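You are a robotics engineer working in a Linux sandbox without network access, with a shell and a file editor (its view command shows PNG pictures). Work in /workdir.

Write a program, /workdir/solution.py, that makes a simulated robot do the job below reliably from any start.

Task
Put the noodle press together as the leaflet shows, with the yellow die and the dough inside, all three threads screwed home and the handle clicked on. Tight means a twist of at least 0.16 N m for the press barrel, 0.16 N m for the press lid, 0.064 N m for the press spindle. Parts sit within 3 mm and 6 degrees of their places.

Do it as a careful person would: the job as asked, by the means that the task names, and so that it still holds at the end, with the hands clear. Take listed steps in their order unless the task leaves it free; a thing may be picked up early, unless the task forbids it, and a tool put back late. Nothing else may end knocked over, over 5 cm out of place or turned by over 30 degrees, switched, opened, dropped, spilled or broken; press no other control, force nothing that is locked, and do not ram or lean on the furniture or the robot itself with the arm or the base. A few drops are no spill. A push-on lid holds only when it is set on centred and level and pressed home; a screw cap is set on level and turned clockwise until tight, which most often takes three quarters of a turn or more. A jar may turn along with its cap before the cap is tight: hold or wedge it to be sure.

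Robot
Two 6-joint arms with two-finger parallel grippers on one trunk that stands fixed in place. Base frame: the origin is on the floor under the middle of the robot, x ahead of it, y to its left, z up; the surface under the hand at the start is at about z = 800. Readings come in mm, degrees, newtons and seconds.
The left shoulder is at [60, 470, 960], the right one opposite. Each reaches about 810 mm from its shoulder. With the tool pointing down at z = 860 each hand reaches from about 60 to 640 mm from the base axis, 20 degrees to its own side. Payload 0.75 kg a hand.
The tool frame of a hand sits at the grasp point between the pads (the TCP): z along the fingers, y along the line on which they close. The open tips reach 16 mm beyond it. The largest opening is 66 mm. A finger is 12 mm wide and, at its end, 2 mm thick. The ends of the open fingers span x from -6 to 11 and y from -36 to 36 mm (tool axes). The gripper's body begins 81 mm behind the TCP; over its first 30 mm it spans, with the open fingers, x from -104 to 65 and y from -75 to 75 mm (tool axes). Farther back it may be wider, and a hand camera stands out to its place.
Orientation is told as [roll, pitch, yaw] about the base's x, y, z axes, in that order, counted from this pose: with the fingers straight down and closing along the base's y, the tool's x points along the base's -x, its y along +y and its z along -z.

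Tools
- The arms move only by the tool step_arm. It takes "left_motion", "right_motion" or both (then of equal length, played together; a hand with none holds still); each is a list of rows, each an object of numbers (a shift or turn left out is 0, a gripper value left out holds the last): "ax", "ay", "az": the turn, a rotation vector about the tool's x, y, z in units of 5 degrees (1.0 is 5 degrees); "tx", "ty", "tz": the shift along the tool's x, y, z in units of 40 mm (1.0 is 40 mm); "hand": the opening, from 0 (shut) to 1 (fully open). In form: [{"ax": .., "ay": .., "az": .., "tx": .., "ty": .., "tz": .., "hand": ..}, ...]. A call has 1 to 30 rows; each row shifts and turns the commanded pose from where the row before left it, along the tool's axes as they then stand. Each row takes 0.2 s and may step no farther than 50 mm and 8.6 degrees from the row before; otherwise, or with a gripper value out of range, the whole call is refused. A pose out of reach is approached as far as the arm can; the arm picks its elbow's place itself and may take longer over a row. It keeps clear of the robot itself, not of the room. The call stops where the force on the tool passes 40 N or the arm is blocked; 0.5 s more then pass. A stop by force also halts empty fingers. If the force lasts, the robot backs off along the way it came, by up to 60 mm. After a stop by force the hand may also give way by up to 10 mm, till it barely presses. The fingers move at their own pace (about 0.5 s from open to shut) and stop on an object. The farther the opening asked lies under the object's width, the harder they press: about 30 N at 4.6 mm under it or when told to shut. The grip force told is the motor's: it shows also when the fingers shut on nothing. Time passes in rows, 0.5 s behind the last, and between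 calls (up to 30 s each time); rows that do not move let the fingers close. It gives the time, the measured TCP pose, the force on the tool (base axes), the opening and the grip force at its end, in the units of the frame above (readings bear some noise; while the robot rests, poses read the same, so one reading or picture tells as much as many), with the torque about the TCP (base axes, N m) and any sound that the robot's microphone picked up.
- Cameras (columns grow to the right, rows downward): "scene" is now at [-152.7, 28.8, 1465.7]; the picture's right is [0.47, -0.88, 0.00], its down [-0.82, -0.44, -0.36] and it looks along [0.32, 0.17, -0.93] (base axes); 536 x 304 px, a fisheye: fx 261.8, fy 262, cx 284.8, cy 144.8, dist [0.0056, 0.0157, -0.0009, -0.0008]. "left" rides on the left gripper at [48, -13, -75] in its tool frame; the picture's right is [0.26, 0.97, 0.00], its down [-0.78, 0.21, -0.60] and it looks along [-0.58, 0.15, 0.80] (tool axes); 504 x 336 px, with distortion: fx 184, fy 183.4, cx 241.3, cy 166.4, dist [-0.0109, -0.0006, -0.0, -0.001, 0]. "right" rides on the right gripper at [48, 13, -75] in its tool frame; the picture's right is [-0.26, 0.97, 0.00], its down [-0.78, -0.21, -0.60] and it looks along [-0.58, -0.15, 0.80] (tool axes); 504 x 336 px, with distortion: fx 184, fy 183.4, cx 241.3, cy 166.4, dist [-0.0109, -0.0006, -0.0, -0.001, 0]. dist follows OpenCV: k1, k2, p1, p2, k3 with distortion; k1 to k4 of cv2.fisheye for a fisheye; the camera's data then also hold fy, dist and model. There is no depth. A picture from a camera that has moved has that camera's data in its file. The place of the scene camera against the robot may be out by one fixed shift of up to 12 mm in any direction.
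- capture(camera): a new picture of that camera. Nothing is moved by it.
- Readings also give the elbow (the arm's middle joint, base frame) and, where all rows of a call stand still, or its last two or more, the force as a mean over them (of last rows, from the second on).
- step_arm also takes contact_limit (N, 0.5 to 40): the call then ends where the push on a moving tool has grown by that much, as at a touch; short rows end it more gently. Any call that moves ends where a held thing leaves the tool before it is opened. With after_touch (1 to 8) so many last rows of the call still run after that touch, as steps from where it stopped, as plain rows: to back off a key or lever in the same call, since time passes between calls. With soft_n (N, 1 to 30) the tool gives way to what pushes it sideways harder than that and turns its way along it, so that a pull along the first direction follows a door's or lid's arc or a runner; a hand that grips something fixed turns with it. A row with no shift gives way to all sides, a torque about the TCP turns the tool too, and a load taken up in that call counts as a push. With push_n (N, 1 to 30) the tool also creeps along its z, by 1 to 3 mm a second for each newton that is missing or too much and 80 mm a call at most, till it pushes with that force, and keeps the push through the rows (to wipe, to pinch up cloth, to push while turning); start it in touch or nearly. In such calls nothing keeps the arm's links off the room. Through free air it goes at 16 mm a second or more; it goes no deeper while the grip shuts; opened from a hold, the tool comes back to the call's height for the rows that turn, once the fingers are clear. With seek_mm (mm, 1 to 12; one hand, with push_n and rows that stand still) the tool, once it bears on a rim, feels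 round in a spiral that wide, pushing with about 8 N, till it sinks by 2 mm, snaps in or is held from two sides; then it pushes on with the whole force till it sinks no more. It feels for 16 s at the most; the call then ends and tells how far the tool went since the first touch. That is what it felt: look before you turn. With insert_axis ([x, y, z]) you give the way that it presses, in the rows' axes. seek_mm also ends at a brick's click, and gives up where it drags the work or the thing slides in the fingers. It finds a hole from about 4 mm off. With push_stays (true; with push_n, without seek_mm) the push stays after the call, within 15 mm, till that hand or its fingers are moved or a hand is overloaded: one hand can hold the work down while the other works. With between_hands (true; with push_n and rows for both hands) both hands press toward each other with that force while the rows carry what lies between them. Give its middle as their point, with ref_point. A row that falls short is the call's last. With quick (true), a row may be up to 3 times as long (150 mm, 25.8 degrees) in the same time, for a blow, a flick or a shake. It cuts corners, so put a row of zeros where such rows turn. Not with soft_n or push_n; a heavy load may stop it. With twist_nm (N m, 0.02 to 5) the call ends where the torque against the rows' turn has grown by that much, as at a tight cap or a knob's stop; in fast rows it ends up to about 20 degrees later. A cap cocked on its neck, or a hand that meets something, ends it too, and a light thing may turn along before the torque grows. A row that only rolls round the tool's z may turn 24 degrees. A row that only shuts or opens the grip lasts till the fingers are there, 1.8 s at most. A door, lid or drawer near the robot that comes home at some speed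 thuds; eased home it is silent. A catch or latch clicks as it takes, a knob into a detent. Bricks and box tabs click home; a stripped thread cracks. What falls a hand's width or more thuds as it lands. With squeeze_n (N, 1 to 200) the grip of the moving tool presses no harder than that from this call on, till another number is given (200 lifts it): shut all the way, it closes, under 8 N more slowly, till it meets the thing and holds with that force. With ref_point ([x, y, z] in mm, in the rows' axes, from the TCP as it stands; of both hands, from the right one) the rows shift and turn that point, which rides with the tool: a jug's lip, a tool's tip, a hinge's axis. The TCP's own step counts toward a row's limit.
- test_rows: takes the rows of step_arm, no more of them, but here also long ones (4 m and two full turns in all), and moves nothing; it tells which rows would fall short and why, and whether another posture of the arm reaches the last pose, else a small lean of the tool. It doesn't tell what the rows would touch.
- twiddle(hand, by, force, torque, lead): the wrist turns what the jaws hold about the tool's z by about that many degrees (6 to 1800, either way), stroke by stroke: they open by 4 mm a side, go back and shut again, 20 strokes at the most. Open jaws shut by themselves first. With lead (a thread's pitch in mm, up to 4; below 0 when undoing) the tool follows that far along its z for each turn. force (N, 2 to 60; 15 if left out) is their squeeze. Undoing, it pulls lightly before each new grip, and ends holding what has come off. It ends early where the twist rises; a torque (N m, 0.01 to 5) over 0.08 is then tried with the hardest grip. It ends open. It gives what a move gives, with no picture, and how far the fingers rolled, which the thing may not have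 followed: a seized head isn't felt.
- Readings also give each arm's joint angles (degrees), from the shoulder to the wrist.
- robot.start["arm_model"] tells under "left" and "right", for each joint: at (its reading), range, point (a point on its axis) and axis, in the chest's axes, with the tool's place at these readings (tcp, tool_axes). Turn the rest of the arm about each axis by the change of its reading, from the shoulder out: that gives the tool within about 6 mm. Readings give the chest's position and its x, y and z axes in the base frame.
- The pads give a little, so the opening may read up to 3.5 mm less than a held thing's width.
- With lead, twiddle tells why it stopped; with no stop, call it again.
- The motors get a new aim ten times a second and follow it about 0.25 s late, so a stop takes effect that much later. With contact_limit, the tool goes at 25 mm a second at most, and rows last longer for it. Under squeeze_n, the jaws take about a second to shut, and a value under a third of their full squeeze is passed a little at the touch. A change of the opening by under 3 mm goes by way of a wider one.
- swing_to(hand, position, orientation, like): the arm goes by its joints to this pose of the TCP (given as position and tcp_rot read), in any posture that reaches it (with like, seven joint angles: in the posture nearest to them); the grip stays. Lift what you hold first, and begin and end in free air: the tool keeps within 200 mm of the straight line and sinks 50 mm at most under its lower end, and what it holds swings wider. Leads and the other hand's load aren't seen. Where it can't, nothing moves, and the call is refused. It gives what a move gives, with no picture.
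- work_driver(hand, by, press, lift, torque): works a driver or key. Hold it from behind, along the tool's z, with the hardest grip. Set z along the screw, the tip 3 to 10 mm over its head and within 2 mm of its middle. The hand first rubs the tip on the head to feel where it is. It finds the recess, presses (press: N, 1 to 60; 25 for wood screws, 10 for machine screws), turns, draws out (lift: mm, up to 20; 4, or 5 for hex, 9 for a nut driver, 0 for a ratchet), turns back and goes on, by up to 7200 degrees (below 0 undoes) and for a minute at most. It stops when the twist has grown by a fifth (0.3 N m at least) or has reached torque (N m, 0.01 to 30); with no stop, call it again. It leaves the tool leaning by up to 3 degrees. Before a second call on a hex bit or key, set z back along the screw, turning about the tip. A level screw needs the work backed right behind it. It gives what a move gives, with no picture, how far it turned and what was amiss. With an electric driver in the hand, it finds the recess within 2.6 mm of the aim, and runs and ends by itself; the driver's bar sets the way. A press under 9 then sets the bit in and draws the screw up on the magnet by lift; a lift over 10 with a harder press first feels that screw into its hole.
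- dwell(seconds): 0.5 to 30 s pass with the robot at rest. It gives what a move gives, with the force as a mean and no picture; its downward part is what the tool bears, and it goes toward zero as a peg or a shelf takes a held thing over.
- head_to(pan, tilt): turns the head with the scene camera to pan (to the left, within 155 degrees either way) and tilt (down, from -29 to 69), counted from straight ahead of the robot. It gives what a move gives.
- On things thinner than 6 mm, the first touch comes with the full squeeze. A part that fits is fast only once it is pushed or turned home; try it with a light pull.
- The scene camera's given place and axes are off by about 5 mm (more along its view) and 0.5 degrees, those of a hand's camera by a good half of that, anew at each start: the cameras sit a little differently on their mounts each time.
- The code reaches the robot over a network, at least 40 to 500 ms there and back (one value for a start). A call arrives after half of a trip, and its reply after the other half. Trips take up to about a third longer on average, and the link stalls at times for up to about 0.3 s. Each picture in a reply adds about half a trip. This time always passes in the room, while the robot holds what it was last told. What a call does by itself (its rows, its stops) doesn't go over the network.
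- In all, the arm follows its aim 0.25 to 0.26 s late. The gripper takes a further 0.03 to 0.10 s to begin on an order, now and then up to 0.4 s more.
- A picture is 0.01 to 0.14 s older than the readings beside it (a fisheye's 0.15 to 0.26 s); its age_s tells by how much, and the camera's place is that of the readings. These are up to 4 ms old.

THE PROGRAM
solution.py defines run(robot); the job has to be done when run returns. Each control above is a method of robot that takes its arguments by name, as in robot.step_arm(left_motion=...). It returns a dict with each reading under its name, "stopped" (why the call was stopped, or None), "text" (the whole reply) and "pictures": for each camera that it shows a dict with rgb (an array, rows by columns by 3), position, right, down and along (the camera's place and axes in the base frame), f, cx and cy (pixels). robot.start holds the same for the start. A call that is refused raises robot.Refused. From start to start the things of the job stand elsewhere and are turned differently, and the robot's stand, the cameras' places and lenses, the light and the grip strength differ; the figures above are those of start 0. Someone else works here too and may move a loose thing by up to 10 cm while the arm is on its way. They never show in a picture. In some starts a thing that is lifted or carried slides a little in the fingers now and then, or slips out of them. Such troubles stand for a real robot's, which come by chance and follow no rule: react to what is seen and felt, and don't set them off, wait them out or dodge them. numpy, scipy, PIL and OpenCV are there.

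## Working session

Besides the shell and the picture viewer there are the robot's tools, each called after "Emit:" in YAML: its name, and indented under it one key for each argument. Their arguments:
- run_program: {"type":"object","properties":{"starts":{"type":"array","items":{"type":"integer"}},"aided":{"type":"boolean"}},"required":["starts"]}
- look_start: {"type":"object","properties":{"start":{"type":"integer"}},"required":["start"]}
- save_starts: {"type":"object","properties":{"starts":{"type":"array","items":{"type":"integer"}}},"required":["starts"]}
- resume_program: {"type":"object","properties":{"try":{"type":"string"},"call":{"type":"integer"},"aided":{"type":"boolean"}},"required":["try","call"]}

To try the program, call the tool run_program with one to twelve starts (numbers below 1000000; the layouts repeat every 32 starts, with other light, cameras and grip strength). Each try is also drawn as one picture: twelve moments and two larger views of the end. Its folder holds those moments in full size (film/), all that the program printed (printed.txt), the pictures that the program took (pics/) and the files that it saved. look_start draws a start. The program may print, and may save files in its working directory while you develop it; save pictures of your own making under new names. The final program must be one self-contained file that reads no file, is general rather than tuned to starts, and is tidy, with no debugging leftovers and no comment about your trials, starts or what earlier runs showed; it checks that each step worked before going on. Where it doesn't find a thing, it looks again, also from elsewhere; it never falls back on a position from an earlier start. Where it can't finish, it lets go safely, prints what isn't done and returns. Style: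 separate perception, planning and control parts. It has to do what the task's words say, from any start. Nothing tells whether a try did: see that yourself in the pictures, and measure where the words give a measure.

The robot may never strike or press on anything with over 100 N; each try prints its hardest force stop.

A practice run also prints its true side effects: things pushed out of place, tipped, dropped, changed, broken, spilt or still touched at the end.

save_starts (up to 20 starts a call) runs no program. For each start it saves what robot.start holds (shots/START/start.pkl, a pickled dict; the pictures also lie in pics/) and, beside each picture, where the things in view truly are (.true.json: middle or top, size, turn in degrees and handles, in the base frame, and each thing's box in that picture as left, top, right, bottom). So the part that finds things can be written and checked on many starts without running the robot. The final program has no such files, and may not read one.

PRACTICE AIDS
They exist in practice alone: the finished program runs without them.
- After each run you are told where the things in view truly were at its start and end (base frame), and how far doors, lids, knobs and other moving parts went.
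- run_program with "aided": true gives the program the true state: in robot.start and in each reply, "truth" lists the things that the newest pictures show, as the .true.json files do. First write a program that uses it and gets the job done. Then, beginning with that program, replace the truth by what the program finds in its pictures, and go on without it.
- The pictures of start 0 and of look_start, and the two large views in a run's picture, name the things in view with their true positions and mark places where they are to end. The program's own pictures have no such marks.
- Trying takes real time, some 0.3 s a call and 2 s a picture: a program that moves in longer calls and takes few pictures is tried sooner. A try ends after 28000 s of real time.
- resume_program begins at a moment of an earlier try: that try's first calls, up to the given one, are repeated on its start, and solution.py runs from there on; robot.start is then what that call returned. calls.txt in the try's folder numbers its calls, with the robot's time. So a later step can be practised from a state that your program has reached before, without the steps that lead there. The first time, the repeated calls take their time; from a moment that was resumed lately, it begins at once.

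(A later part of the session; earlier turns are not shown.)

```bash
cd /workdir; cat src/f_control.py
```

```text
# ======================================================================================
# Control
# ======================================================================================

def told_tool(reply, side):
    turned = Rotation.from_euler("xyz", reply[side + "_tcp_rot"], degrees=True).as_matrix()
    return pose(reply[side + "_position"], turned @ DOWN[:3, :3])


def row(step):
    return dict(zip(("tx", "ty", "tz", "ax", "ay", "az"), map(float, np.r_[step[:3] / 40, step[3:] / 5])))


STILL = {"tz": 0.0}


class Hand:
    """Moves one arm to true poses, allowing for the calibration and for the friction of the joints."""
    FRICTION = np.array([0.12, 0.58, 0.42, 0.14, 0.24, 0.08])
    LEAST_STEP = np.array([0.1, 0.16, 0.14, 0.16, 0.2, 0.25])
    SAG = np.array([0, -0.5, 0.2, 0, 0, 0])

    def __init__(self, robot, side, arm, calibration):
        self.robot, self.side, self.arm, self.calibration = robot, side, arm, calibration
        self.band = self.FRICTION.copy()
        self.wound = np.zeros(6)        # where each joint is in its dead band, from -1 to 1
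        self.read(robot.start)

    def read(self, reply):
        self.reply = reply
        self.q = self.sharpened(np.delete(reply[self.side + "_joint angles"], 2), told_tool(reply, self.side))
        self.opening = reply[self.side + "_opening"]
        self.force = np.array(reply[self.side + "_ft_force"])
        self.torque = np.array(reply[self.side + "_ft_torque"])
        return reply

    def sharpened(self, q, tool):
        """Joint angles near q that agree with the tool's pose, which is told more finely."""
        scale = np.array([1, 1, 1, 2, 2, 2])
        here = self.arm.forward(q)
        jacobian = np.array([offset(here, self.arm.forward(q + 0.01 * e)) * scale for e in np.eye(6)]).T / 0.01
        return q + np.linalg.solve(jacobian.T @ jacobian + 0.3 * np.eye(6), jacobian.T @ (offset(here, tool) * scale))

    @property
    def tool(self):
        return self.calibration.tool(self.side, self.q)

    def call(self, rows, **options):
        return self.read(self.robot.step_arm(**{self.side + "_motion": rows}, **options))

    def follow(self, path, rest=0, opening=None, **options):
        """Runs through a list of joint readings; False if the arm was stopped on the way."""
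        begin, wound = self.q, self.wound
        previous, rows = begin, []
        aim = self.arm.forward(begin + self.SAG + self.band * wound)
        for q in path:
            change = q - previous
            wound = np.where(np.abs(change) > 0.02, np.sign(change), wound)
            goal = self.arm.forward(q + self.SAG + self.band * wound)
            step = offset(aim, goal)
            count = int(np.ceil(max(norm(step[:3]) / 49, norm(step[3:]) / 8.4, 1e-9)))
            for k in range(count):
                part = offset(aim, goal) / (count - k)
                rows.append(row(part))
                aim = nudge(aim, part)
            previous = q
        rows += [STILL] * rest
        if opening is not None:
            rows[0] = dict(rows[0], hand=float(opening / MAX_OPENING))
        for first in range(0, len(rows), 30):
            reply = self.call(rows[first:first + 30], **options)
            if reply["stopped"] or any("out of reach" in key for key in reply):
                self.wound = np.zeros(6)
                return False
        self.note_lag(begin, path[-1], wound)
        return True

    def note_lag(self, begin, goal, wound):
        """Joints that moved are at the edge of their dead band; the others are somewhere inside it."""
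        moved, swung = self.q - begin, np.abs(wound - self.wound)
        if np.abs(moved).max() < 8:
            beyond = np.clip((self.q - goal) * wound, -0.4, 0.4) + 0.03
            self.band = np.clip(self.band - 0.12 * beyond * swung, 0.3 * self.FRICTION, 2 * self.FRICTION)
        inside = np.clip(wound + (goal - self.q) / self.band, -1, 1)
        self.wound = np.where((np.abs(moved) > 0.05) & (moved * wound > 0), wound, inside)

    def line(self, goal, pace=30.0, turn_pace=6.0):
        """Joint readings along the straight way to a true pose, or None if it leaves the arm's reach."""
        start = self.tool
        step = offset(start, goal)
        count = int(np.ceil(max(norm(step[:3]) / pace, norm(step[3:]) / turn_pace, 1e-9)))
        path = [self.calibration.joints(self.side, nudge(start, step * (k + 1) / count)) for k in range(count)]
        return None if any(q is None for q in path) else path

    def settle(self, goal, within=1.0, tries=4):
        """Takes out what is left between the tool and its goal; joints that are near enough stay put."""
        for _ in range(tries):
            left = offset(self.tool, goal)
            q = self.calibration.joints(self.side, goal)
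            if q is None:
                return False
            off = np.abs(q - self.q) > self.LEAST_STEP
            if not off.any() or (norm(left[:3] * [1, 1, 0.6]) < within and norm(left[3:5]) < 0.7 * within):
                break
            if not self.follow([np.where(off, q, self.q)]):
                return False
        return True

    def slide(self, goal, within=None, pace=30.0, **options):
        path = self.line(goal, pace)
        if path is None or not self.follow(path, **options):
            return False
        return within is None or self.settle(goal, within)

    def sweep(self, q, **options):
        """Moves by the joints to those readings."""
        travel = norm(self.arm.forward(q)[:3, 3] - self.arm.forward(self.q)[:3, 3])
        count = int(np.ceil(max(np.abs(q - self.q).max() / 7.5, travel / 40, 1)))
        return self.follow([self.q + (q - self.q) * (k + 1) / count for k in range(count)], **options)

    def open_to(self, width, **options):
        return self.call([{"hand": float(np.clip(width / MAX_OPENING, 0, 1))}], **options)

    def look(self):
        picture = self.robot.capture(camera=self.side)["pictures"][self.side]
        self.q = self.sharpened(self.q, told_pose(picture) @ inv(self.calibration.mounts[self.side]))
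        return View(picture, self.calibration.camera(self.side, self.q), placed(fingers(self.opening), self.tool))
```

```bash
cd /workdir; cat dev/lib.py; cat dev/lg.sh dev/show.py
```

```text
"""loads the sources as one namespace + dev tools"""
import glob,pickle,sys,time,os
for _f in sorted(glob.glob('/workdir/src/*.py')): exec(compile(open(_f).read(),_f,'exec'))
np.set_printoptions(precision=2,suppress=True,linewidth=170)
NAMES={'noodle press stand':'stand','yellow noodle die':'die','dough log':'dough','press piston':'piston','press barrel':'barrel','press lid':'lid','press spindle':'spindle','press handle':'handle'}
def draw(view,line,im=None,sc=2,col=(0,255,0)):
    if im is None: im=cv2.resize(view.rgb,None,fx=sc,fy=sc,interpolation=cv2.INTER_CUBIC)
    if line is not None:
        for (u,v),k in zip(line.uv,line.outside): cv2.circle(im,(int((u+.5)*sc*16-8),int((v+.5)*sc*16-8)),9,col if k<0 else (0,200,255),-1,cv2.LINE_AA,4)
    return im
def tile(ims,cols,path='/workdir/dev/m.png'):
    h=max(i.shape[0] for i in ims);w=max(i.shape[1] for i in ims)
    W=np.zeros((h*((len(ims)+cols-1)//cols),w*cols,3),np.uint8)
    for k,im in enumerate(ims): W[(k//cols)*h:(k//cols)*h+im.shape[0],(k%cols)*w:(k%cols)*w+im.shape[1]]=im
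    cv2.imwrite(path,W[...,::-1])
class Spy:
    """logs every call to log.txt and keeps the truth"""
    def __init__(s,robot):
        s._r=robot; s.start=robot.start; s.Refused=robot.Refused; s.f=open('log.txt','w',buffering=1); s.n=0; s.truth={}; s._note(robot.start); s.shots=[]; s.t=0
    def _note(s,rep):
        for t in rep.get('truth') or []: s.truth[NAMES.get(t['name'],t['name'])]=t
    def p(s,*a): print(*a,file=s.f)
    def __getattr__(s,name):
        fn=getattr(s._r,name)
        def call(**kw):
            rep=fn(**kw); s._note(rep)
            if name!='test_rows': s.n+=1
            side=kw.get('hand') or ('left' if 'left_motion' in kw else 'right' if 'right_motion' in kw else 'left' if name=='dwell' else None)
            opts={k[:7]:(len(v) if k.endswith('motion') else np.round(v,2).tolist() if isinstance(v,(list,float)) else v) for k,v in kw.items()}
            if side and name!='test_rows':
                ex={k:v for k,v in rep.items() if not k.startswith(('left_','right_','chest','head','left j','right j','stops so','stopped in')) and k not in('text','t','stopped','pictures','truth')}
                s.p(f'  #{s.n}',rep['t'],name[:4],opts,rep[side+'_position'],rep[side+'_tcp_rot'],'F',rep[side+'_ft_force'],'T',rep[side+'_ft_torque'],'o',rep[side+'_opening'],rep[side+'_finger_force'],rep['stopped'] or '',ex or '')
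            elif name=='capture': s.p(f'  #{s.n} capture',kw['camera'],len(s.shots)); s.shots.append(dict(n=s.n,cam=kw['camera'],pic=rep['pictures'][kw['camera']],truth=rep.get('truth')))
            else: s.p(f'  #{s.n}',name,opts)
            return rep
        return call
    def save(s): pickle.dump(s.shots,open('shots.pkl','wb'))
    def true_pose(s,n):
        t=s.truth[n]; return pose(np.array(t['centre'])-Z*t['size'][2]/2,rot(Z*t['yaw']))
def tilted(hd,tl,sp=0): return turn(Z,hd)@turn(Y,-tl)@DOWN@turn(Z,sp)
def setup(robot):
    arms={h:Arm(h,robot.start) for h in('left','right')}
    rep=robot.dwell(seconds=1)
    pics={h:robot.capture(camera=h)['pictures'][h] for h in arms}
    mounts={h:inv(told_tool(rep,h))@told_pose(pics[h]) for h in arms}
    robot.p({h:np.r_[m[:3,3],rotvec(m)] for h,m in mounts.items()})
    cal=Calibration(arms,mounts)
    for h in arms: cal.set_mount(h,*fit_mount([(pics[h],rep[h+'_opening'])],mounts[h])); robot.p('mount',cal.state[cal.SLOTS[h]][8:])
    return cal,{h:Hand(robot,h,arms[h],cal) for h in arms}

def goto(robot,H,T,within=None):
    q=H.calibration.joints(H.side,T)
    if q is None or H.arm.room(q)<1: robot.p('NO IK',H.side,T[:3,3],q); return False
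    H.sweep(q,rest=1); robot.p('err',offset(T,H.tool),'dq',H.q-q)
    if within: H.settle(T,within); robot.p('settled',offset(T,H.tool))
    return True
def aim_at(c,R,far,lat=-15):
    return pose(np.array(c)-R[:3,:3]@[lat,0,far],R)
def see_stand(robot,H,solids=None,reach=36):
    cal=H.calibration; v=H.look(); S=solids or SHAPES['stand']; g=cal.stand()
    f=refine([v],S,search_stand(v,S,g,reach) if reach else g)
    ok=cal.observe(H.side,H.q,inv(v.camera)@f.pose,f.information)
    robot.p('stand',round(f.score,2),round(f.share,2),ok,'pre',offset(g@shift(z=80),f.pose@shift(z=80)),'post',offset(inv(cal.camera(H.side,H.q))@cal.stand()@shift(z=80),inv(v.camera)@f.pose@shift(z=80)))
    v.camera=cal.camera(H.side,H.q); robot.shots[-1].update(camera=v.camera,q=H.q,opening=H.opening,tool=H.tool)
    return v,f
def snap(robot,H,tag=''):
    v=H.look(); robot.shots[-1].update(camera=v.camera,q=H.q,opening=H.opening,tool=H.tool,tag=tag); return v
def calibrate(robot,cal,hands,sides=('left','right')):
    c=apply(cal.stand(),[0,0,75])
    for h in sides:
        H=hands[h]; hd=heading(c-H.arm.shoulder)
        views=[(10,140,0,0),(0,110,70,0),(0,110,170,0),(0,100,-80,0),(35,130,0,35),(35,130,0,-30),(0,130,0,0)] if h=='left' else [(45,190,0,0),(45,150,0,25),(45,150,0,-25),(50,150,70,0),(50,150,160,0),(50,150,-70,0)]
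        for tl,far,sp,dh in views:
            if goto(robot,H,aim_at(c,tilted(hd+dh,tl,sp),far)): see_stand(robot,H)
        robot.p(cal.state,'\n',np.sqrt(np.diag(cal.covariance)))
        if h!=sides[-1]: goto(robot,H,pose([300,430,1080],DOWN))

def checkpoint(robot,name,cal,hands,**extra):
    rep=robot.dwell(seconds=.5)
    for H in hands.values(): H.read(rep)
    d=dict(n=robot.n,run=os.path.basename(os.getcwd()),state=cal.state,cov=cal.covariance,mounts=cal.mounts,arms={h:H.arm.__dict__ for h,H in hands.items()},wound={h:H.wound for h,H in hands.items()},truth=robot.truth,extra=extra)
    pickle.dump(d,open(f'/workdir/dev/ck/{name}.pkl','wb')); print('checkpoint',name,d['run'],robot.n); robot.p('CHECKPOINT',name,robot.n)
def restore(robot,name):
    d=pickle.load(open(f'/workdir/dev/ck/{name}.pkl','rb')); arms={}
    for h,a in d['arms'].items(): arms[h]=Arm.__new__(Arm); arms[h].__dict__.update(a)
    cal=Calibration(arms,d['mounts']); cal.state=d['state']; cal.covariance=d['cov']
    hands={h:Hand(robot,h,arms[h],cal) for h in arms}
    for h in hands: hands[h].wound=d['wound'][h]
    robot.n=d['n']; robot.truth={**d['truth'],**robot.truth}
    return cal,hands,d['extra']
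def runner(main):
    def run(robot):
        robot=Spy(robot)
        try: main(robot)
        finally: robot.save()
    return run
def tr(robot,*names):
    for n in names:
        t=robot.truth[n]; robot.p('TRUTH',n,t['centre'],'yaw',t['yaw'],'tilt',t['tilt'],t['foot_top_z'])
def wire(view,hulls,im,sc,col=(0,255,0)):
    for H in hulls:
        P=H.skin(3); P=P[(P-view.eye)@view.camera[:3,2]>3]
        uv=(view.project(P)+.5)*sc-.5
        cv2.polylines(im,[cv2.convexHull(np.clip(uv,-3000,3000).astype(np.int32))],True,col,1,cv2.LINE_AA)
    return im
def big(view,sc=2,g=.7): return cv2.resize((255*(view.rgb/255.)**g).astype(np.uint8),None,fx=sc,fy=sc,interpolation=cv2.INTER_CUBIC)

def sview(s):
    return View(s['pic'],s['camera'],placed(fingers(s['opening']),s['tool']))
def grasp_pose(part,height,azimuth,lean=0):
    """tool pose: TCP on the part's axis at that height; azimuth = base heading of the tool's -x"""
    R=swing(Z,part[:3,2])
    return pose(apply(part,Z*height),R)@turn(Z,azimuth)@turn(Y,-lean)@DOWN
def fit_part(robot,views,name,guess,spread=(20,20,20,8,8,1),sigmas=(4,3,2,2,1.5,1,1,.8),screens=()):
    f=refine(views,SHAPES[name],guess,spread=spread,sigmas=sigmas,screens=screens)
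    h=max(s.z1 for s in SHAPES[name][:1 if name=='handle' else 9])
    robot.p('FIT',name,apply(f.pose,Z*h/2),'axis',f.pose[:3,2],'tilt',round(tilt(f.pose),1),'score',round(f.score,2),round(f.share,2)); tr(robot,name)
    robot.shots[-1].setdefault('fits',[]).append((name,f.pose)); return f
def in_hand(robot,H,name,held):
    v=snap(robot,H,'held'); f=fit_part(robot,[v],name,H.tool@held,spread=(5,2,5,3,8,1)); out=inv(H.tool)@f.pose
    robot.p('held',out[:3,3],out[:3,2],'was',held[:3,3],held[:3,2]); return out
def tool_for(H,held,target,azimuth):
    """tool pose that brings the held part's axis onto the target's, tool's -x heading about azimuth"""
    T=target@inv(held); d=azimuth-heading(-T[:3,0])
    return target@turn(Z,d)@inv(held)
def at(robot,H,T): robot.p('at',offset(T,H.tool),'band',H.band)
def rel(robot,H,held,seat): robot.p('rel',(inv(seat)@H.tool@held)[:3,3],(inv(seat)@H.tool@held)[:3,2])
def orbit(robot,H,name,views,h=None):
    c=np.array(robot.truth[name]['centre']); hd=heading(c-H.arm.shoulder)
    for tl,far,sp,dh in views:
        if goto(robot,H,aim_at(c,tilted(hd+dh,tl,sp),far,-5)): snap(robot,H,'orbit '+name)
def roll(robot,H,deg,step=12,**kw):
    n=int(np.ceil(abs(deg)/step)); return H.call([{'az':deg/n/5}]*n,**kw)
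def glide(robot,H,goal,gaps=(10,3,0),**kw):
    for g in gaps:
        if not H.slide(goal@shift(z=-g),pace=12,**kw): break
    at(robot,H,goal)
def regrip(robot,H,name,level,height,az,opening=66):
    cal=H.calibration; part=cal.stand()@shift(z=level); H.open_to(opening)
    H.slide(shift(z=40)@H.tool); g=grasp_pose(part,height,az)
    goto(robot,H,g@shift(z=-30)); v=snap(robot,H,'regrip')
    f=fit_part(robot,[v],name,part,spread=(5,5,5,1,1,1)); g=grasp_pose(pose(f.pose[:3,3]),height,az)
    glide(robot,H,g)
def twiddle(robot,H,name,**kw):
    H.read(robot.twiddle(hand=H.side,**kw)); H.wound=np.zeros(6); snap(robot,H); tr(robot,name,'stand')

def pick(robot,H,name,height,az,opening,lift=70,views=((70,90),(70,0)),axis=Z,lean=0):
    h=robot.truth[name]['size'][2]
    def G(part): return grasp_pose(pose(apply(part,Z*height),swing(Z,axis)),0,az,lean)
    for k in range(3):
        c=np.array(robot.truth[name]['centre']); part=pose(c,swing(Z,axis))@shift(z=-h/2)@turn(Z,robot.truth[name]['yaw']); vs=[]
        for far,sp in views:
            if goto(robot,H,G(part)@shift(z=-far)@turn(Z,sp)): vs.append(snap(robot,H,'orbit '+name))
        if norm(c-robot.truth[name]['centre'])<4: break
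    part=fit_part(robot,vs,name,part,spread=(5,5,2,1,1,1)).pose; part[2,3]+=c[2]-apply(part,Z*h/2)[2]; g=G(part)
    H.open_to(opening); glide(robot,H,g,(25,10,3,0)); snap(robot,H,'open')
    H.open_to(0); snap(robot,H,'shut'); tr(robot,name); assert H.opening>3
    held=inv(H.tool)@part; held[1,3]-=apply(held,Z*height)[1]
    H.slide(shift(z=lift)@H.tool,rest=1); in_hand(robot,H,name,held); return held
def hover(robot,H,name,held,level,az,gaps=(45,25,12),refit=True):
    cal=H.calibration; seat=cal.stand()@shift(z=level)
    goto(robot,H,tool_for(H,held,seat@shift(z=gaps[0]),az))
    for k,gap in enumerate(gaps):
        if k: H.slide(tool_for(H,held,seat@shift(z=gap),az),pace=12)
        v=H.look(); robot.shots[-1].update(camera=v.camera,q=H.q,opening=H.opening,tool=H.tool,tag='hover')
        v.screens+=placed(SHAPES[name],H.tool@held); cal.loosen_stand(.7,.3); f=refine([v],SHAPES['stand'][:3],cal.stand(),screens=placed(TOWER,cal.stand()))
        ok=cal.observe(H.side,H.q,inv(v.camera)@f.pose,f.information); robot.p('stand',ok,round(f.score,2),round(f.share,2),cal.state[28:])
        v=View(robot.shots[-1]['pic'],cal.camera(H.side,H.q),placed(fingers(H.opening),H.tool))
        f=fit_part(robot,[v],name,H.tool@held,spread=(3,1,2,2,4,1))
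        if refit: held=inv(H.tool)@f.pose
        seat=cal.stand()@shift(z=level); rel(robot,H,held,seat)
    return held,seat
TOWER=[]
def set_on(robot,H,name,held,seat,az,depth,push=4,seek=True):
    H.slide(tool_for(H,held,seat@shift(z=depth),az),pace=4,contact_limit=4); rel(robot,H,held,seat); snap(robot,H,'touch'); tr(robot,name)
    if seek:
        H.call([STILL]*2,push_n=push,seek_mm=4); rel(robot,H,held,seat); snap(robot,H,'sought'); tr(robot,name,'stand')
#!/bin/bash
d=$(ls -d /workdir/runs/${1}* | head -1); grep -v 'capture\|^err' $d/log.txt | grep -v "step {'[a-z_]*': [0-9]*} .* o [0-9.]* [0-9.]*  $" | sed -e "s/'left_mo'/L/; s/'right_m'/R/; s/; the commanded pose [a-z ,']*//g; s/stopped in row \([0-9]*\) ([a-z]* hand)/STOP\1/; s/the force on the tool changed by as much as was asked/touch/; s/TRUTH //; s/'//g; s/, / /g; s/\.0\b//g; s/  */ /g; s/band .*//" | cut -c1-${2:-300}
import sys; sys.path.insert(0,'/workdir/dev')
from lib import *
run=sys.argv[1]; run=glob.glob(f'/workdir/runs/{run}*')[0]
S=pickle.load(open(run+'/shots.pkl','rb'))
idx=eval(sys.argv[2]) if len(sys.argv)>2 else range(len(S))
cols=int(sys.argv[3]) if len(sys.argv)>3 else 3; sc=float(sys.argv[4]) if len(sys.argv)>4 else 1
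crop=eval(sys.argv[5]) if len(sys.argv)>5 else None
ims=[]
for i in idx:
    im=S[i]['pic']['rgb']
    if crop: im=im[crop[1]:crop[3],crop[0]:crop[2]]
    im=(255*(im/255.)**.75).astype(np.uint8)
    im=cv2.resize(im,None,fx=sc,fy=sc,interpolation=cv2.INTER_CUBIC)
    if len(sys.argv)>6:
        for n,P in S[i].get('fits',[]):
            v=sview(S[i]); l=outline(v,SHAPES[n],P); l.uv=l.uv-(crop[:2] if crop else 0); draw(v,l,im,sc)
    cv2.putText(im,f"{i%len(S)} #{S[i]['n']} {S[i].get('tag','')}",(3,12),0,.45,(0,255,255),1); ims.append(im)
tile(ims,cols); print(len(S))
```

```bash
cd /workdir; head -c 9000 dev/tab.txt; echo; cat dev/tab.py; ls shots/0 shots/0/pics; cat shots/0/pics/*scene*.true.json | python3 -c "
import json,sys
d=json.load(sys.stdin)
for t in (d if isinstance(d,list) else d.get('things',d)): print(t)
"
```

```text
## noodle press stand
0 [346, 167, 841] [170.0, 144.0, 82.0] -85.0 0 [800.0, 882.0]
1 [455, 198, 841] [170.0, 144.0, 82.0] -88.0 0 [800.0, 882.0]
2 [385, 121, 841] [170.0, 144.0, 82.0] -93.0 0 [800.0, 882.0]
3 [343, 161, 841] [170.0, 144.0, 82.0] -99.0 0 [800.0, 882.0]
4 [435, 70, 841] [170.0, 144.0, 82.0] -90.0 0 [800.0, 882.0]
5 [463, 154, 841] [170.0, 144.0, 82.0] 85.0 0 [800.0, 882.0]
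6 [407, 185, 841] [170.0, 144.0, 82.0] -77.0 0 [800.0, 882.0]
7 [400, 102, 841] [170.0, 144.0, 82.0] -104.0 0 [800.0, 882.0]
8 [339, 65, 841] [170.0, 144.0, 82.0] 5.0 0 [800.0, 882.0]
9 [335, 120, 841] [170.0, 144.0, 82.0] -90.0 0 [800.0, 882.0]
10 [354, 114, 841] [170.0, 144.0, 82.0] 6.0 0 [800.0, 882.0]
11 [301, 62, 841] [170.0, 144.0, 82.0] 98.0 0 [800.0, 882.0]
12 [463, 94, 841] [170.0, 144.0, 82.0] 92.0 0 [800.0, 882.0]
13 [343, 189, 841] [170.0, 144.0, 82.0] 6.0 0 [800.0, 882.0]
14 [486, 59, 841] [170.0, 144.0, 82.0] -96.0 0 [800.0, 882.0]
15 [368, 117, 841] [170.0, 144.0, 82.0] -86.0 0 [800.0, 882.0]
16 [361, 156, 841] [170.0, 144.0, 82.0] -82.0 0 [800.0, 882.0]
17 [358, 49, 841] [170.0, 144.0, 82.0] 0.0 0 [800.0, 882.0]
18 [335, 70, 841] [170.0, 144.0, 82.0] -90.0 0 [800.0, 882.0]
19 [433, 69, 841] [170.0, 144.0, 82.0] 22.0 0 [800.0, 882.0]
20 [428, 70, 841] [170.0, 144.0, 82.0] -91.0 0 [800.0, 882.0]
21 [312, 109, 841] [170.0, 144.0, 82.0] -83.0 0 [800.0, 882.0]
22 [340, 56, 841] [170.0, 144.0, 82.0] -91.0 0 [800.0, 882.0]
23 [421, 56, 841] [170.0, 144.0, 82.0] -8.0 0 [800.0, 882.0]
24 [435, 120, 841] [170.0, 144.0, 82.0] -90.0 0 [800.0, 882.0]
25 [479, 63, 841] [170.0, 144.0, 82.0] -93.0 0 [800.0, 882.0]
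26 [335, 120, 841] [170.0, 144.0, 82.0] -90.0 0 [800.0, 882.0]
27 [318, 169, 841] [170.0, 144.0, 82.0] -46.0 0 [800.0, 882.0]
28 [382, 68, 841] [170.0, 144.0, 82.0] 0.0 0 [800.0, 882.0]
29 [434, 107, 841] [170.0, 144.0, 82.0] -90.0 0 [800.0, 882.0]
30 [468, 54, 841] [170.0, 144.0, 82.0] 16.0 0 [800.0, 882.0]
31 [353, 93, 841] [170.0, 144.0, 82.0] -177.0 0 [800.0, 882.0]
## yellow noodle die
0 [230, 424, 818] [44.0, 44.0, 16.0] -53.0 0 [810.0, 826.0]
1 [460, 578, 808] [44.0, 44.0, 16.0] -80.0 0 [800.0, 816.0]
2 [544, 110, 808] [44.0, 44.0, 16.0] -94.0 0 [800.0, 816.0]
3 [233, 456, 818] [44.0, 44.0, 16.0] 126.0 0 [810.0, 826.0]
4 [470, 435, 818] [44.0, 44.0, 16.0] -12.0 0 [810.0, 826.0]
5 [549, 509, 818] [44.0, 44.0, 16.0] -79.0 0 [810.0, 826.0]
6 [462, 538, 818] [44.0, 44.0, 16.0] 148.0 0 [810.0, 826.0]
7 [370, 536, 808] [44.0, 44.0, 16.0] -168.0 0 [800.0, 816.0]
8 [350, 256, 818] [44.0, 44.0, 16.0] -48.0 0 [810.0, 826.0]
9 [216, 126, 808] [44.0, 44.0, 16.0] 136.0 0 [800.0, 816.0]
10 [376, 432, 818] [44.0, 44.0, 16.0] -60.0 0 [810.0, 826.0]
11 [350, 219, 818] [44.0, 44.0, 16.0] 177.0 0 [810.0, 826.0]
12 [340, 63, 808] [44.0, 44.0, 16.0] 94.0 0 [800.0, 816.0]
13 [213, 371, 813] [44.0, 44.0, 16.0] 96.0 23 [796.0, 829.0]
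14 [364, 283, 810] [44.0, 44.0, 16.0] 178.0 8 [799.0, 821.0]
15 [360, 373, 818] [44.0, 44.0, 16.0] 0.0 0 [810.0, 826.0]
16 [218, 306, 813] [44.0, 44.0, 16.0] -88.0 25 [796.0, 830.0]
17 [321, 498, 808] [44.0, 44.0, 16.0] -138.0 0 [800.0, 816.0]
18 [348, 337, 818] [44.0, 44.0, 16.0] -100.0 0 [810.0, 826.0]
19 [429, 230, 818] [44.0, 44.0, 16.0] 14.0 0 [810.0, 826.0]
20 [608, 99, 808] [44.0, 44.0, 16.0] 169.0 0 [800.0, 816.0]
21 [387, 409, 818] [44.0, 44.0, 16.0] -68.0 0 [810.0, 826.0]
22 [395, 197, 813] [44.0, 44.0, 16.0] 10.0 26 [795.0, 832.0]
23 [433, 202, 808] [44.0, 44.0, 16.0] -171.0 0 [800.0, 816.0]
24 [326, 119, 808] [44.0, 44.0, 16.0] -82.0 0 [800.0, 816.0]
25 [363, 265, 814] [44.0, 44.0, 16.0] 87.0 29 [796.0, 832.0]
26 [237, 358, 818] [44.0, 44.0, 16.0] 151.0 0 [810.0, 826.0]
27 [318, 413, 818] [44.0, 44.0, 16.0] -137.0 0 [810.0, 826.0]
28 [376, 197, 814] [44.0, 44.0, 16.0] 68.0 30 [794.0, 834.0]
29 [488, 235, 814] [44.0, 44.0, 16.0] -109.0 29 [794.0, 834.0]
30 [366, 186, 808] [44.0, 44.0, 16.0] 177.0 0 [800.0, 816.0]
31 [310, 415, 818] [44.0, 44.0, 16.0] -36.0 0 [810.0, 826.0]
## dough log
0 [345, 279, 821] [41.0, 41.0, 50.0] 4.0 90 [792.0, 849.0]
1 [322, 280, 825] [41.0, 41.0, 50.0] 102.0 0 [800.0, 850.0]
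2 [285, 359, 835] [41.0, 41.0, 50.0] -129.0 0 [810.0, 860.0]
3 [372, 347, 835] [41.0, 41.0, 50.0] -60.0 0 [810.0, 860.0]
4 [421, 329, 835] [41.0, 41.0, 50.0] 97.0 0 [810.0, 860.0]
5 [437, 401, 835] [41.0, 41.0, 50.0] 174.0 0 [810.0, 860.0]
6 [488, 376, 835] [41.0, 41.0, 50.0] 27.0 0 [810.0, 860.0]
7 [384, 355, 835] [41.0, 41.0, 50.0] -165.0 0 [810.0, 860.0]
8 [354, 327, 835] [41.0, 41.0, 50.0] -76.0 0 [810.0, 860.0]
9 [210, 257, 825] [41.0, 41.0, 50.0] -31.0 0 [800.0, 850.0]
10 [348, 547, 820] [41.0, 41.0, 50.0] -7.0 90 [796.0, 844.0]
11 [454, 180, 825] [41.0, 41.0, 50.0] 15.0 1 [800.0, 851.0]
12 [494, 294, 835] [41.0, 41.0, 50.0] -70.0 0 [810.0, 860.0]
13 [345, 385, 835] [41.0, 41.0, 50.0] 81.0 0 [810.0, 860.0]
14 [518, 487, 825] [41.0, 41.0, 50.0] -19.0 0 [800.0, 850.0]
15 [441, 399, 835] [41.0, 41.0, 50.0] 81.0 0 [810.0, 860.0]
16 [384, 273, 829] [41.0, 41.0, 50.0] 171.0 51 [794.0, 863.0]
17 [259, 327, 835] [41.0, 41.0, 50.0] 126.0 0 [810.0, 860.0]
18 [350, 427, 835] [41.0, 41.0, 50.0] -90.0 0 [810.0, 860.0]
19 [497, 329, 835] [41.0, 41.0, 50.0] -178.0 0 [810.0, 860.0]
20 [471, 216, 835] [41.0, 41.0, 50.0] -173.0 0 [810.0, 860.0]
21 [382, 547, 820] [41.0, 41.0, 50.0] -176.0 90 [792.0, 849.0]
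22 [391, 291, 835] [41.0, 41.0, 50.0] -174.0 0 [810.0, 860.0]
23 [482, 403, 835] [41.0, 41.0, 50.0] 110.0 0 [810.0, 860.0]
24 [479, 389, 835] [41.0, 41.0, 50.0] -114.0 0 [810.0, 860.0]
25 [483, 231, 835] [41.0, 41.0, 50.0] -80.0 0 [810.0, 860.0]
26 [216, 146, 825] [41.0, 41.0, 50.0] -152.0 0 [800.0, 850.0]
27 [402, 337, 835] [41.0, 41.0, 50.0] 15.0 0 [810.0, 860.0]
28 [380, 296, 835] [41.0, 41.0, 50.0] 165.0 0 [810.0, 860.0]
29 [343, 370, 835] [41.0, 41.0, 50.0] -170.0 0 [810.0, 860.0]
30 [532, 234, 835] [41.0, 41.0, 50.0] 7.0 0 [810.0, 860.0]
31 [495, 122, 825] [41.0, 41.0, 50.0] 171.0 1 [800.0, 851.0]
## press piston
0 [508, 213, 812] [44.0, 44.0, 24.0] 88.0 0 [800.0, 824.0]
1 [335, 137, 812] [44.0, 44.0, 24.0] -154.0 0 [800.0, 824.0]
2 [268, 128, 812] [44.0, 44.0, 24.0] 99.0 0 [800.0, 824.0]
3 [216, 225, 812] [44.0, 44.0, 24.0] -168.0 0 [800.0, 824.0]
4 [595, 97, 812] [44.0, 44.0, 24.0] -45.0 0 [800.0, 824.0]
5 [668, 221, 812] [44.0, 44.0, 24.0] 166.0 0 [800.0, 824.0]
6 [545, 173, 812] [44.0, 44.0, 24.0] -88.0 1 [800.0, 825.0]
7 [496, 239, 819] [44.0, 44.0, 24.0] 78.0 23 [797.0, 840.0]
8 [327, 431, 822] [44.0, 44.0, 24.0] -95.0 0 [810.0, 834.0]
9 [374, 436, 822] [44.0, 44.0, 24.0] -164.0 0 [810.0, 834.0]
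10 [218, 104, 812] [44.0, 44.0, 24.0] 166.0 0 [800.0, 824.0]
11 [208, 269, 820] [44.0, 44.0, 24.0] -91.0 26 [799.0, 841.0]
12 [451, 452, 819] [44.0, 44.0, 24.0] -83.0 21 [799.0, 838.0]
13 [330, 569, 817] [44.0, 44.0, 24.0] -12.0 17 [798.0, 837.0]
14 [624, 157, 812] [44.0, 44.0, 24.0] -129.0 0 [800.0, 824.0]
15 [522, 110, 812] [44.0, 44.0, 24.0] 52.0 0 [800.0, 824.0]
16 [338, 412, 822] [44.0, 44.0, 24.0] -79.0 0 [810.0, 834.0]
17 [325, 191, 818] [44.0, 44.0, 24.0] 61.0 18 [797.0, 838.0]
18 [347, 236, 822] [44.0, 44.0, 24.0] 67.0 0 [810.0, 834.0]
19 [481, 439, 818] [44.0, 44.0, 24.0] 166.0 21 [798.0, 839.0]
20 [386, 462, 812] [44.0, 44.0, 24.0] 175.0 0 [800.0, 824.0]
21 [214, 267, 817] [44.0, 44.0, 24.0] -129.0 16 [797.0, 837.0]
22 [503, 59, 812] [44.0, 44.0, 24.0] 137.0 1 [800.0, 825.0]
23 [458, 339, 822] [44.0, 44.0, 24.0] 93.0 0 [810.0, 834.0]
24 [590, 66, 812] [44.0, 44.0, 24.0] 79.0 0 [800.0, 824.0]
25 [399, 342, 822] [44.0, 44.0, 24.0] -162.0 0 [810.0, 834.0]
26 [473, 98, 812] [44.0, 44.0, 24.0] 111.0 0 [800.0, 824.0]
27 [214, 372, 818] [44.0, 44.0, 24.0] 173.0 18 [799.0, 836.0]
28 [252, 293, 817] [44.0, 44.0, 24.0] 46.0 17 [796.0, 837.0]
29 [491, 438, 822] [44.0, 44.0, 24.0] 79.0 0 [810.0, 834.0]
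30 [501, 415, 822] [44.0, 44.0, 24.0] -159.0 0 [810.0, 834.0]
31 [360, 220, 812] [44.0, 44.0, 24.0] -15.0 0 [800.0, 824.0]
## press barrel
0 [520, -5, 826] [52.0, 52.0, 100.0] 91.0 90 [795.0, 857.0]
1 [586, -12, 850] [52.0, 52.0, 100.0] 34.0 0 [800.0, 900.0]
2 [540, -8, 850] [52.0, 52.0, 100.0] 170.0 0 [800.0, 900.0]
3 [406, -36, 860] [52.0, 52.0, 100.0] -33.0 0 [810.0, 910.0]
4 [435, -44, 858] [52.0, 52.0, 100.0] 0.0 12 [804.0, 912.0]
5 [548, -11, 860] [52.0, 52.0, 100.0] 118.0 0 [810.0, 910.0]
6 [494, 28, 860] [52.0, 52.0, 100.0] -176.0 0 [810.0, 910.0]
7 [441, -105, 860] [52.0, 52.0, 100.0] -22.0 0 [810.0, 910.0]
8 [365, -76, 860] [52.0, 52.0, 100.0] 136.0 0 [810.0, 910.0]
9 [380, -312, 825] [52.0, 52.0, 100.0] -172.0 90 [795.0, 856.0]
10 [371, -284, 850] [52.0, 52.0, 100.0] 115.0 0 [800.0, 900.0]
11 [423, -119, 860] [52.0, 52.0, 100.0] -113.0 0 [810.0, 910.0]
12 [499, -358, 850] [52.0, 52.0, 100.0] 160.0 0 [800.0, 900.0]
13 [243, -44, 860] [52.0, 52.0, 100.0] 65.0 0 [810.0, 910.0]
14 [515, -351, 850] [52.0, 52.0, 100.0] 129.0 0 [800.0, 900.0]
15 [374, -215, 860] [52.0, 52.0, 100.0] -84.0 0 [810.0, 910.0]
16 [360, -160, 860] [52.0, 52.0, 100.0] 131.0 0 [810.0, 910.0]
17 [570, -7, 850] [52.0, 52.0, 100.0] 25.0 0 [800.0, 
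import json,glob,collections
D=collections.defaultdict(dict)
for s in range(32):
    for c in ('scene','left','right'):
        try: t=json.load(open(f'shots/{s}/pics/000_{c}.true.json'))
        except: continue
        for th in t['things']:
            D[th['name']][(s,tuple(th['centre']))]=th
for n,v in D.items():
    if any(k in n for k in ('press','die','dough','board')):
        print('##',n)
        for (s,_),th in sorted(v.items()):
            print(s,[int(x) for x in th['centre']],th.get('size'),th.get('yaw'),th.get('tilt'),th.get('foot_top_z'))
    else: print('#',n,len(v))
shots/0:
pics
start.pkl

shots/0/pics:
000_left.json
000_left.png
000_left.true.json
000_right.json
000_right.png
000_right.true.json
000_scene.json
000_scene.png
000_scene.true.json
{'name': 'noodle press stand', 'centre': [346.0, 167.0, 841.0], 'size': [170.0, 144.0, 82.0], 'yaw': -85.0, 'tilt': 0, 'foot_top_z': [800.0, 882.0], 'box': [286, 40, 354, 98]}
{'name': 'yellow noodle die', 'centre': [230.0, 424.0, 818.0], 'size': [44.0, 44.0, 16.0], 'yaw': -53.0, 'tilt': 0, 'foot_top_z': [810.0, 826.0], 'box': [221, 57, 236, 70]}
{'name': 'dough log', 'centre': [345.0, 279.0, 821.0], 'size': [41.0, 41.0, 50.0], 'yaw': 4.0, 'tilt': 90, 'foot_top_z': [792.0, 849.0], 'box': [277, 46, 293, 61]}
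{'name': 'press piston', 'centre': [508.0, 213.0, 812.0], 'size': [44.0, 44.0, 24.0], 'yaw': 88.0, 'tilt': 0, 'foot_top_z': [800.0, 824.0], 'box': [319, 27, 333, 39]}
{'name': 'press barrel', 'centre': [520.0, -5.0, 826.0], 'size': [52.0, 52.0, 100.0], 'yaw': 91.0, 'tilt': 90, 'foot_top_z': [795.0, 857.0], 'box': [374, 36, 400, 69]}
{'name': 'press lid', 'centre': [230.0, 20.0, 824.0], 'size': [60.0, 60.0, 31.0], 'yaw': -58.0, 'tilt': 18, 'foot_top_z': [796.0, 851.0], 'box': [340, 106, 363, 127]}
{'name': 'press spindle', 'centre': [232.0, 177.0, 846.0], 'size': [26.0, 26.0, 92.0], 'yaw': -171.0, 'tilt': 0, 'foot_top_z': [800.0, 892.0], 'box': [297, 77, 307, 98]}
{'name': 'press handle', 'centre': [256.0, -151.0, 826.0], 'size': [113.0, 24.0, 32.0], 'yaw': 32.0, 'tilt': 0, 'foot_top_z': [810.0, 842.0], 'box': [402, 115, 416, 153]}
{'name': 'noodle press leaflet', 'centre': [533.0, 526.0, 933.0], 'size': [420.0, 193.0, 265.0], 'yaw': -92.0, 'tilt': 0, 'foot_top_z': [800.0, 1065.0], 'box': [191, -73, 318, 41]}
{'name': 'blue noodle die', 'centre': [269.0, 348.0, 818.0], 'size': [44.0, 44.0, 16.0], 'yaw': -88.0, 'tilt': 0, 'foot_top_z': [810.0, 826.0], 'box': [249, 56, 264, 70]}
{'name': 'white draining board', 'centre': [311.0, 424.0, 805.0], 'size': [230.0, 190.0, 10.0], 'yaw': -88.0, 'tilt': 0, 'foot_top_z': [800.0, 810.0], 'box': [198, 21, 287, 84]}
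{'name': 'green noodle die', 'centre': [263.0, 497.0, 818.0], 'size': [44.0, 44.0, 16.0], 'yaw': -88.0, 'tilt': 0, 'foot_top_z': [810.0, 826.0], 'box': [210, 44, 224, 56]}
{'name': 'carton flap', 'centre': [702.0, -490.0, 824.0], 'handles': [[702.0, -491.0, 806.0]], 'moves': 'turns', 'axis': [-0.55, 0.83, 0.0], 'pivot': [702.0, -490.0, 853.0], 'now': 0.0, 'shut_open': [0.0, 170.0], 'box': [493, 74, 512, 88]}
{'name': 'full tissue pack', 'centre': [661.0, -296.0, 836.0], 'corners': [[745.0, -367.0, 802.0], [704.0, -195.0, 802.0], [577.0, -225.0, 870.0], [618.0, -397.0, 802.0]], 'top_z': 872.0, 'box': [437, 35, 493, 90]}
{'name': 'kettle lid', 'centre': [751.0, 385.0, 1015.0], 'handles': [[750.0, 401.0, 1038.0]], 'moves': 'turns', 'axis': [1.0, 0.0, 0.0], 'pivot': [750.0, 326.0, 1015.0], 'now': -0.0, 'shut_open': [0.0, 82.0], 'box': [297, -67, 331, -51]}
{'name': 'kettle switch', 'centre': [653.0, 333.0, 838.0], 'handles': [[649.0, 330.0, 842.0]], 'moves': 'turns', 'axis': [0.5, -0.87, 0.0], 'pivot': [687.0, 352.0, 838.0], 'now': 0.0, 'shut_open': [0.0, 14.0], 'box': [308, -11, 315, -3]}
```

View /workdir/start0/pics/000_scene.png

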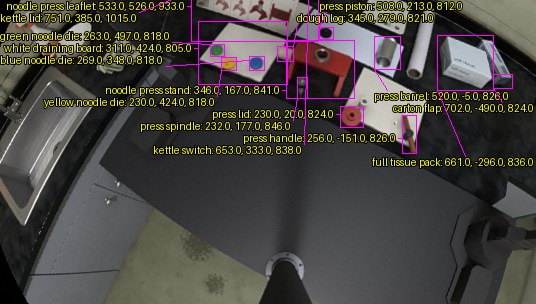

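```bash
cd /workdir; python3 - <<'E'
import re
cur=None;rows={}
for l in open('dev/tab.txt'):
    if l.startswith('##'): cur=l[3:].strip(); continue
    if l.startswith('#'): continue
    m=re.match(r'(\d+) \[(.*?)\] \[(.*?)\] (\S+) (\S+)',l)
    if m: rows.setdefault(int(m[1]),{}).setdefault(cur,[]).append((m[2].replace(' ',''),m[4],m[5]))
names=sorted({k for r in rows.values() for k in r}); print(names)
for s in range(32):
    r=rows[s]
    print(s,' | '.join(n.split()[-1][:3]+' '+' '.join(f"{c}"+(f" t{t}" if t not in('0','1') else '')+(f" y{float(y):.0f}" if 'board' in n or 'stand' in n or 'handle' in n or t not in ('0','1') else '') for c,y,t in r.get(n,[])) for n in ['noodle press stand','press barrel','press lid','press spindle','press handle']+[k for k in names if 'board' in k]))
E
grep '^# ' dev/tab.txt; ls runs/006_start3 runs/002_start1 runs/019_start13 | head -40
```

```text
['blue noodle die', 'dough log', 'green noodle die', 'noodle press leaflet', 'noodle press stand', 'press barrel', 'press handle', 'press lid', 'press piston', 'press spindle', 'white draining board', 'yellow noodle die']
0 sta 346,167,841 y-85 | bar 520,-5,826 t90 y91 | lid 230,20,824 t18 y-58 | spi 232,177,846 | han 256,-151,826 y32 | boa 311,424,805 y-88
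1 sta 455,198,841 y-88 | bar 586,-12,850 | lid 445,-212,821 t12 y68 | spi 387,67,846 | han 311,-148,816 y100 | boa 425,-75,820 y-90 425,415,805 y-90
2 sta 385,121,841 y-93 | bar 540,-8,850 | lid 426,-257,822 t13 y-168 | spi 257,-65,846 | han 312,-224,826 y72 | boa 375,-125,820 y-90 375,365,805 y-90
3 sta 343,161,841 y-99 | bar 406,-36,860 | lid 297,-210,825 | spi 498,187,846 | han 215,37,816 y104 | boa 308,459,805 y-88
4 sta 435,70,841 y-90 | bar 435,-44,858 t12 y0 | lid 444,-151,825 | spi 326,24,846 | han 565,-329,816 y88 | boa 417,334,805 y-97 425,-175,820 y-90
5 sta 463,154,841 y85 | bar 548,-11,860 | lid 550,-152,825 | spi 463,-129,856 | han 386,-80,826 y-64 | boa 473,401,805 y-91
6 sta 407,185,841 y-77 | bar 494,28,860 | lid 567,-233,815 | spi 609,-41,846 | han 352,-164,826 y-73 | boa 425,-75,820 y-90 425,439,805 y-88
7 sta 400,102,841 y-104 | bar 441,-105,860 | lid 366,-211,825 | spi 541,180,846 | han 533,52,816 y-94 | boa 421,360,805 y-87 426,-167,820 y-101
8 sta 339,65,841 y5 | bar 365,-76,860 | lid 487,-131,816 | spi 417,-218,856 | han 260,-246,826 y-104 | boa 309,325,805 y-91 325,-175,820 y-90
9 sta 335,120,841 y-90 | bar 380,-312,825 t90 y-172 | lid 405,-160,825 | spi 448,47,846 | han 252,-273,812 t90 y-21 | boa 324,358,805 y-86 329,-137,820 y-88
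10 sta 354,114,841 y6 | bar 371,-284,850 | lid 439,-31,821 t11 y-101 | spi 366,-89,856 | han 251,-210,826 y137 | boa 313,378,805 y-91 318,-121,820 y-91
11 sta 301,62,841 y98 | bar 423,-119,860 | lid 402,-311,822 t14 y-24 | spi 363,-204,856 | han 267,-296,826 y-165 | boa 310,330,805 y-90 343,-183,820 y-90
12 sta 463,94,841 y92 | bar 499,-358,850 | lid 389,-153,825 | spi 487,-154,856 | han 500,-40,816 y173 | boa 411,322,805 y-85 425,-175,820 y-90
13 sta 343,189,841 y6 | bar 243,-44,860 | lid 501,100,816 | spi 239,74,846 | han 273,-184,826 y52 | boa 319,437,805 y-87
14 sta 486,59,841 y-96 | bar 515,-351,850 | lid 396,-133,824 t19 y111 | spi 496,-129,856 | han 389,-336,816 y71 | boa 475,315,805 y-90 497,-170,820 y-91
15 sta 368,117,841 y-86 | bar 374,-215,860 | lid 499,-75,816 | spi 494,-164,846 | han 293,-165,826 y-79 | boa 360,-121,820 y-91 369,367,805 y-86
16 sta 361,156,841 y-82 | bar 360,-160,860 | lid 270,-135,825 | spi 232,123,846 | han 466,-212,816 y80 | boa 321,-84,820 y-90 325,415,805 y-90
17 sta 358,49,841 y0 | bar 570,-7,850 | lid 361,-132,825 | spi 350,-260,856 | han 307,-349,816 y-19 | boa 310,323,805 y-93 317,-170,820 y-91
18 sta 335,70,841 y-90 | bar 309,-366,826 t90 y177 | lid 343,-85,825 | spi 227,-95,856 | han 433,-216,816 y104 | boa 308,346,805 y-90 309,-181,820 y-92
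19 sta 433,69,841 y22 | bar 519,-138,860 | lid 440,-344,815 | spi 360,-67,856 | han 418,-176,826 y-126 | boa 418,319,805 y-96 425,-175,820 y-90
20 sta 428,70,841 y-91 | bar 441,-330,850 | lid 390,-66,825 | spi 320,47,846 | han 351,-192,826 y-155 | boa 418,315,805 y-89 425,-175,820 y-90
21 sta 312,109,841 y-83 | bar 490,84,850 | lid 382,-61,825 | spi 216,-193,846 | han 360,-292,816 y152 | boa 322,380,805 y-86 335,-123,820 y-91
22 sta 340,56,841 y-91 | bar 374,-114,860 | lid 389,-209,825 | spi 539,19,811 t84 y163 | han 276,-261,826 y51 | boa 363,-190,820 y-89 376,324,805 y-90
23 sta 421,56,841 y-8 | bar 565,-13,850 | lid 502,-219,825 | spi 487,-74,856 | han 431,-270,826 y94 | boa 403,360,805 y-90 425,-175,820 y-90
24 sta 435,120,841 y-90 | bar 413,-207,860 | lid 467,-111,825 | spi 489,240,846 | han 309,-195,816 y-95 | boa 420,381,805 y-88 445,-110,820 y-89
25 sta 479,63,841 y-93 | bar 475,-368,850 | lid 554,-205,825 | spi 365,-13,846 | han 381,-220,826 y-98 | boa 469,342,805 y-91 475,-175,820 y-90
26 sta 335,120,841 y-90 | bar 508,223,850 | lid 263,-49,823 t15 y-136 | spi 566,121,811 t83 y-23 | han 252,-205,826 y-96 | boa 325,365,805 y-90 341,-159,820 y-97
27 sta 318,169,841 y-46 | bar 360,-28,860 | lid 413,-115,825 | spi 221,-122,846 | han 329,-148,826 y-67 | boa 325,-75,820 y-90 325,415,805 y-90
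28 sta 382,68,841 y0 | bar 326,-151,860 | lid 445,-283,821 t11 y17 | spi 278,-327,846 | han 440,-172,826 y20 | boa 353,-155,820 y-90 370,323,805 y-96
29 sta 434,107,841 y-90 | bar 539,-311,826 t90 y-165 | lid 409,-250,823 t16 y-99 | spi 318,172,846 | han 354,-112,826 y68 | boa 429,361,805 y-92 436,-125,820 y-94
30 sta 468,54,841 y16 | bar 386,-187,860 | lid 655,-303,815 | spi 457,-166,856 | han 528,-307,816 y-74 | boa 475,-175,820 y-90 476,347,805 y-91
31 sta 353,93,841 y-177 | bar 372,-37,860 | lid 486,-135,822 t14 y93 | spi 257,-184,846 | han 335,-142,826 y-57 | boa 375,-125,820 y-90 375,412,805 y-90
# carton flap 3
# full tissue pack 3
# kettle lid 5
# kettle switch 9
# large folded baking paper sheet 24
# unwrapped baking paper roll 3
# food bag carton 1
# kitchen scale tare button 1
runs/002_start1:
pics

runs/006_start3:
calls.txt
film
film.png
log.pkl
log.txt
pics
printed.txt
solution.py

runs/019_start13:
calls.txt
film
film.png
log.txt
pics
printed.txt
shots.pkl
solution.py
```

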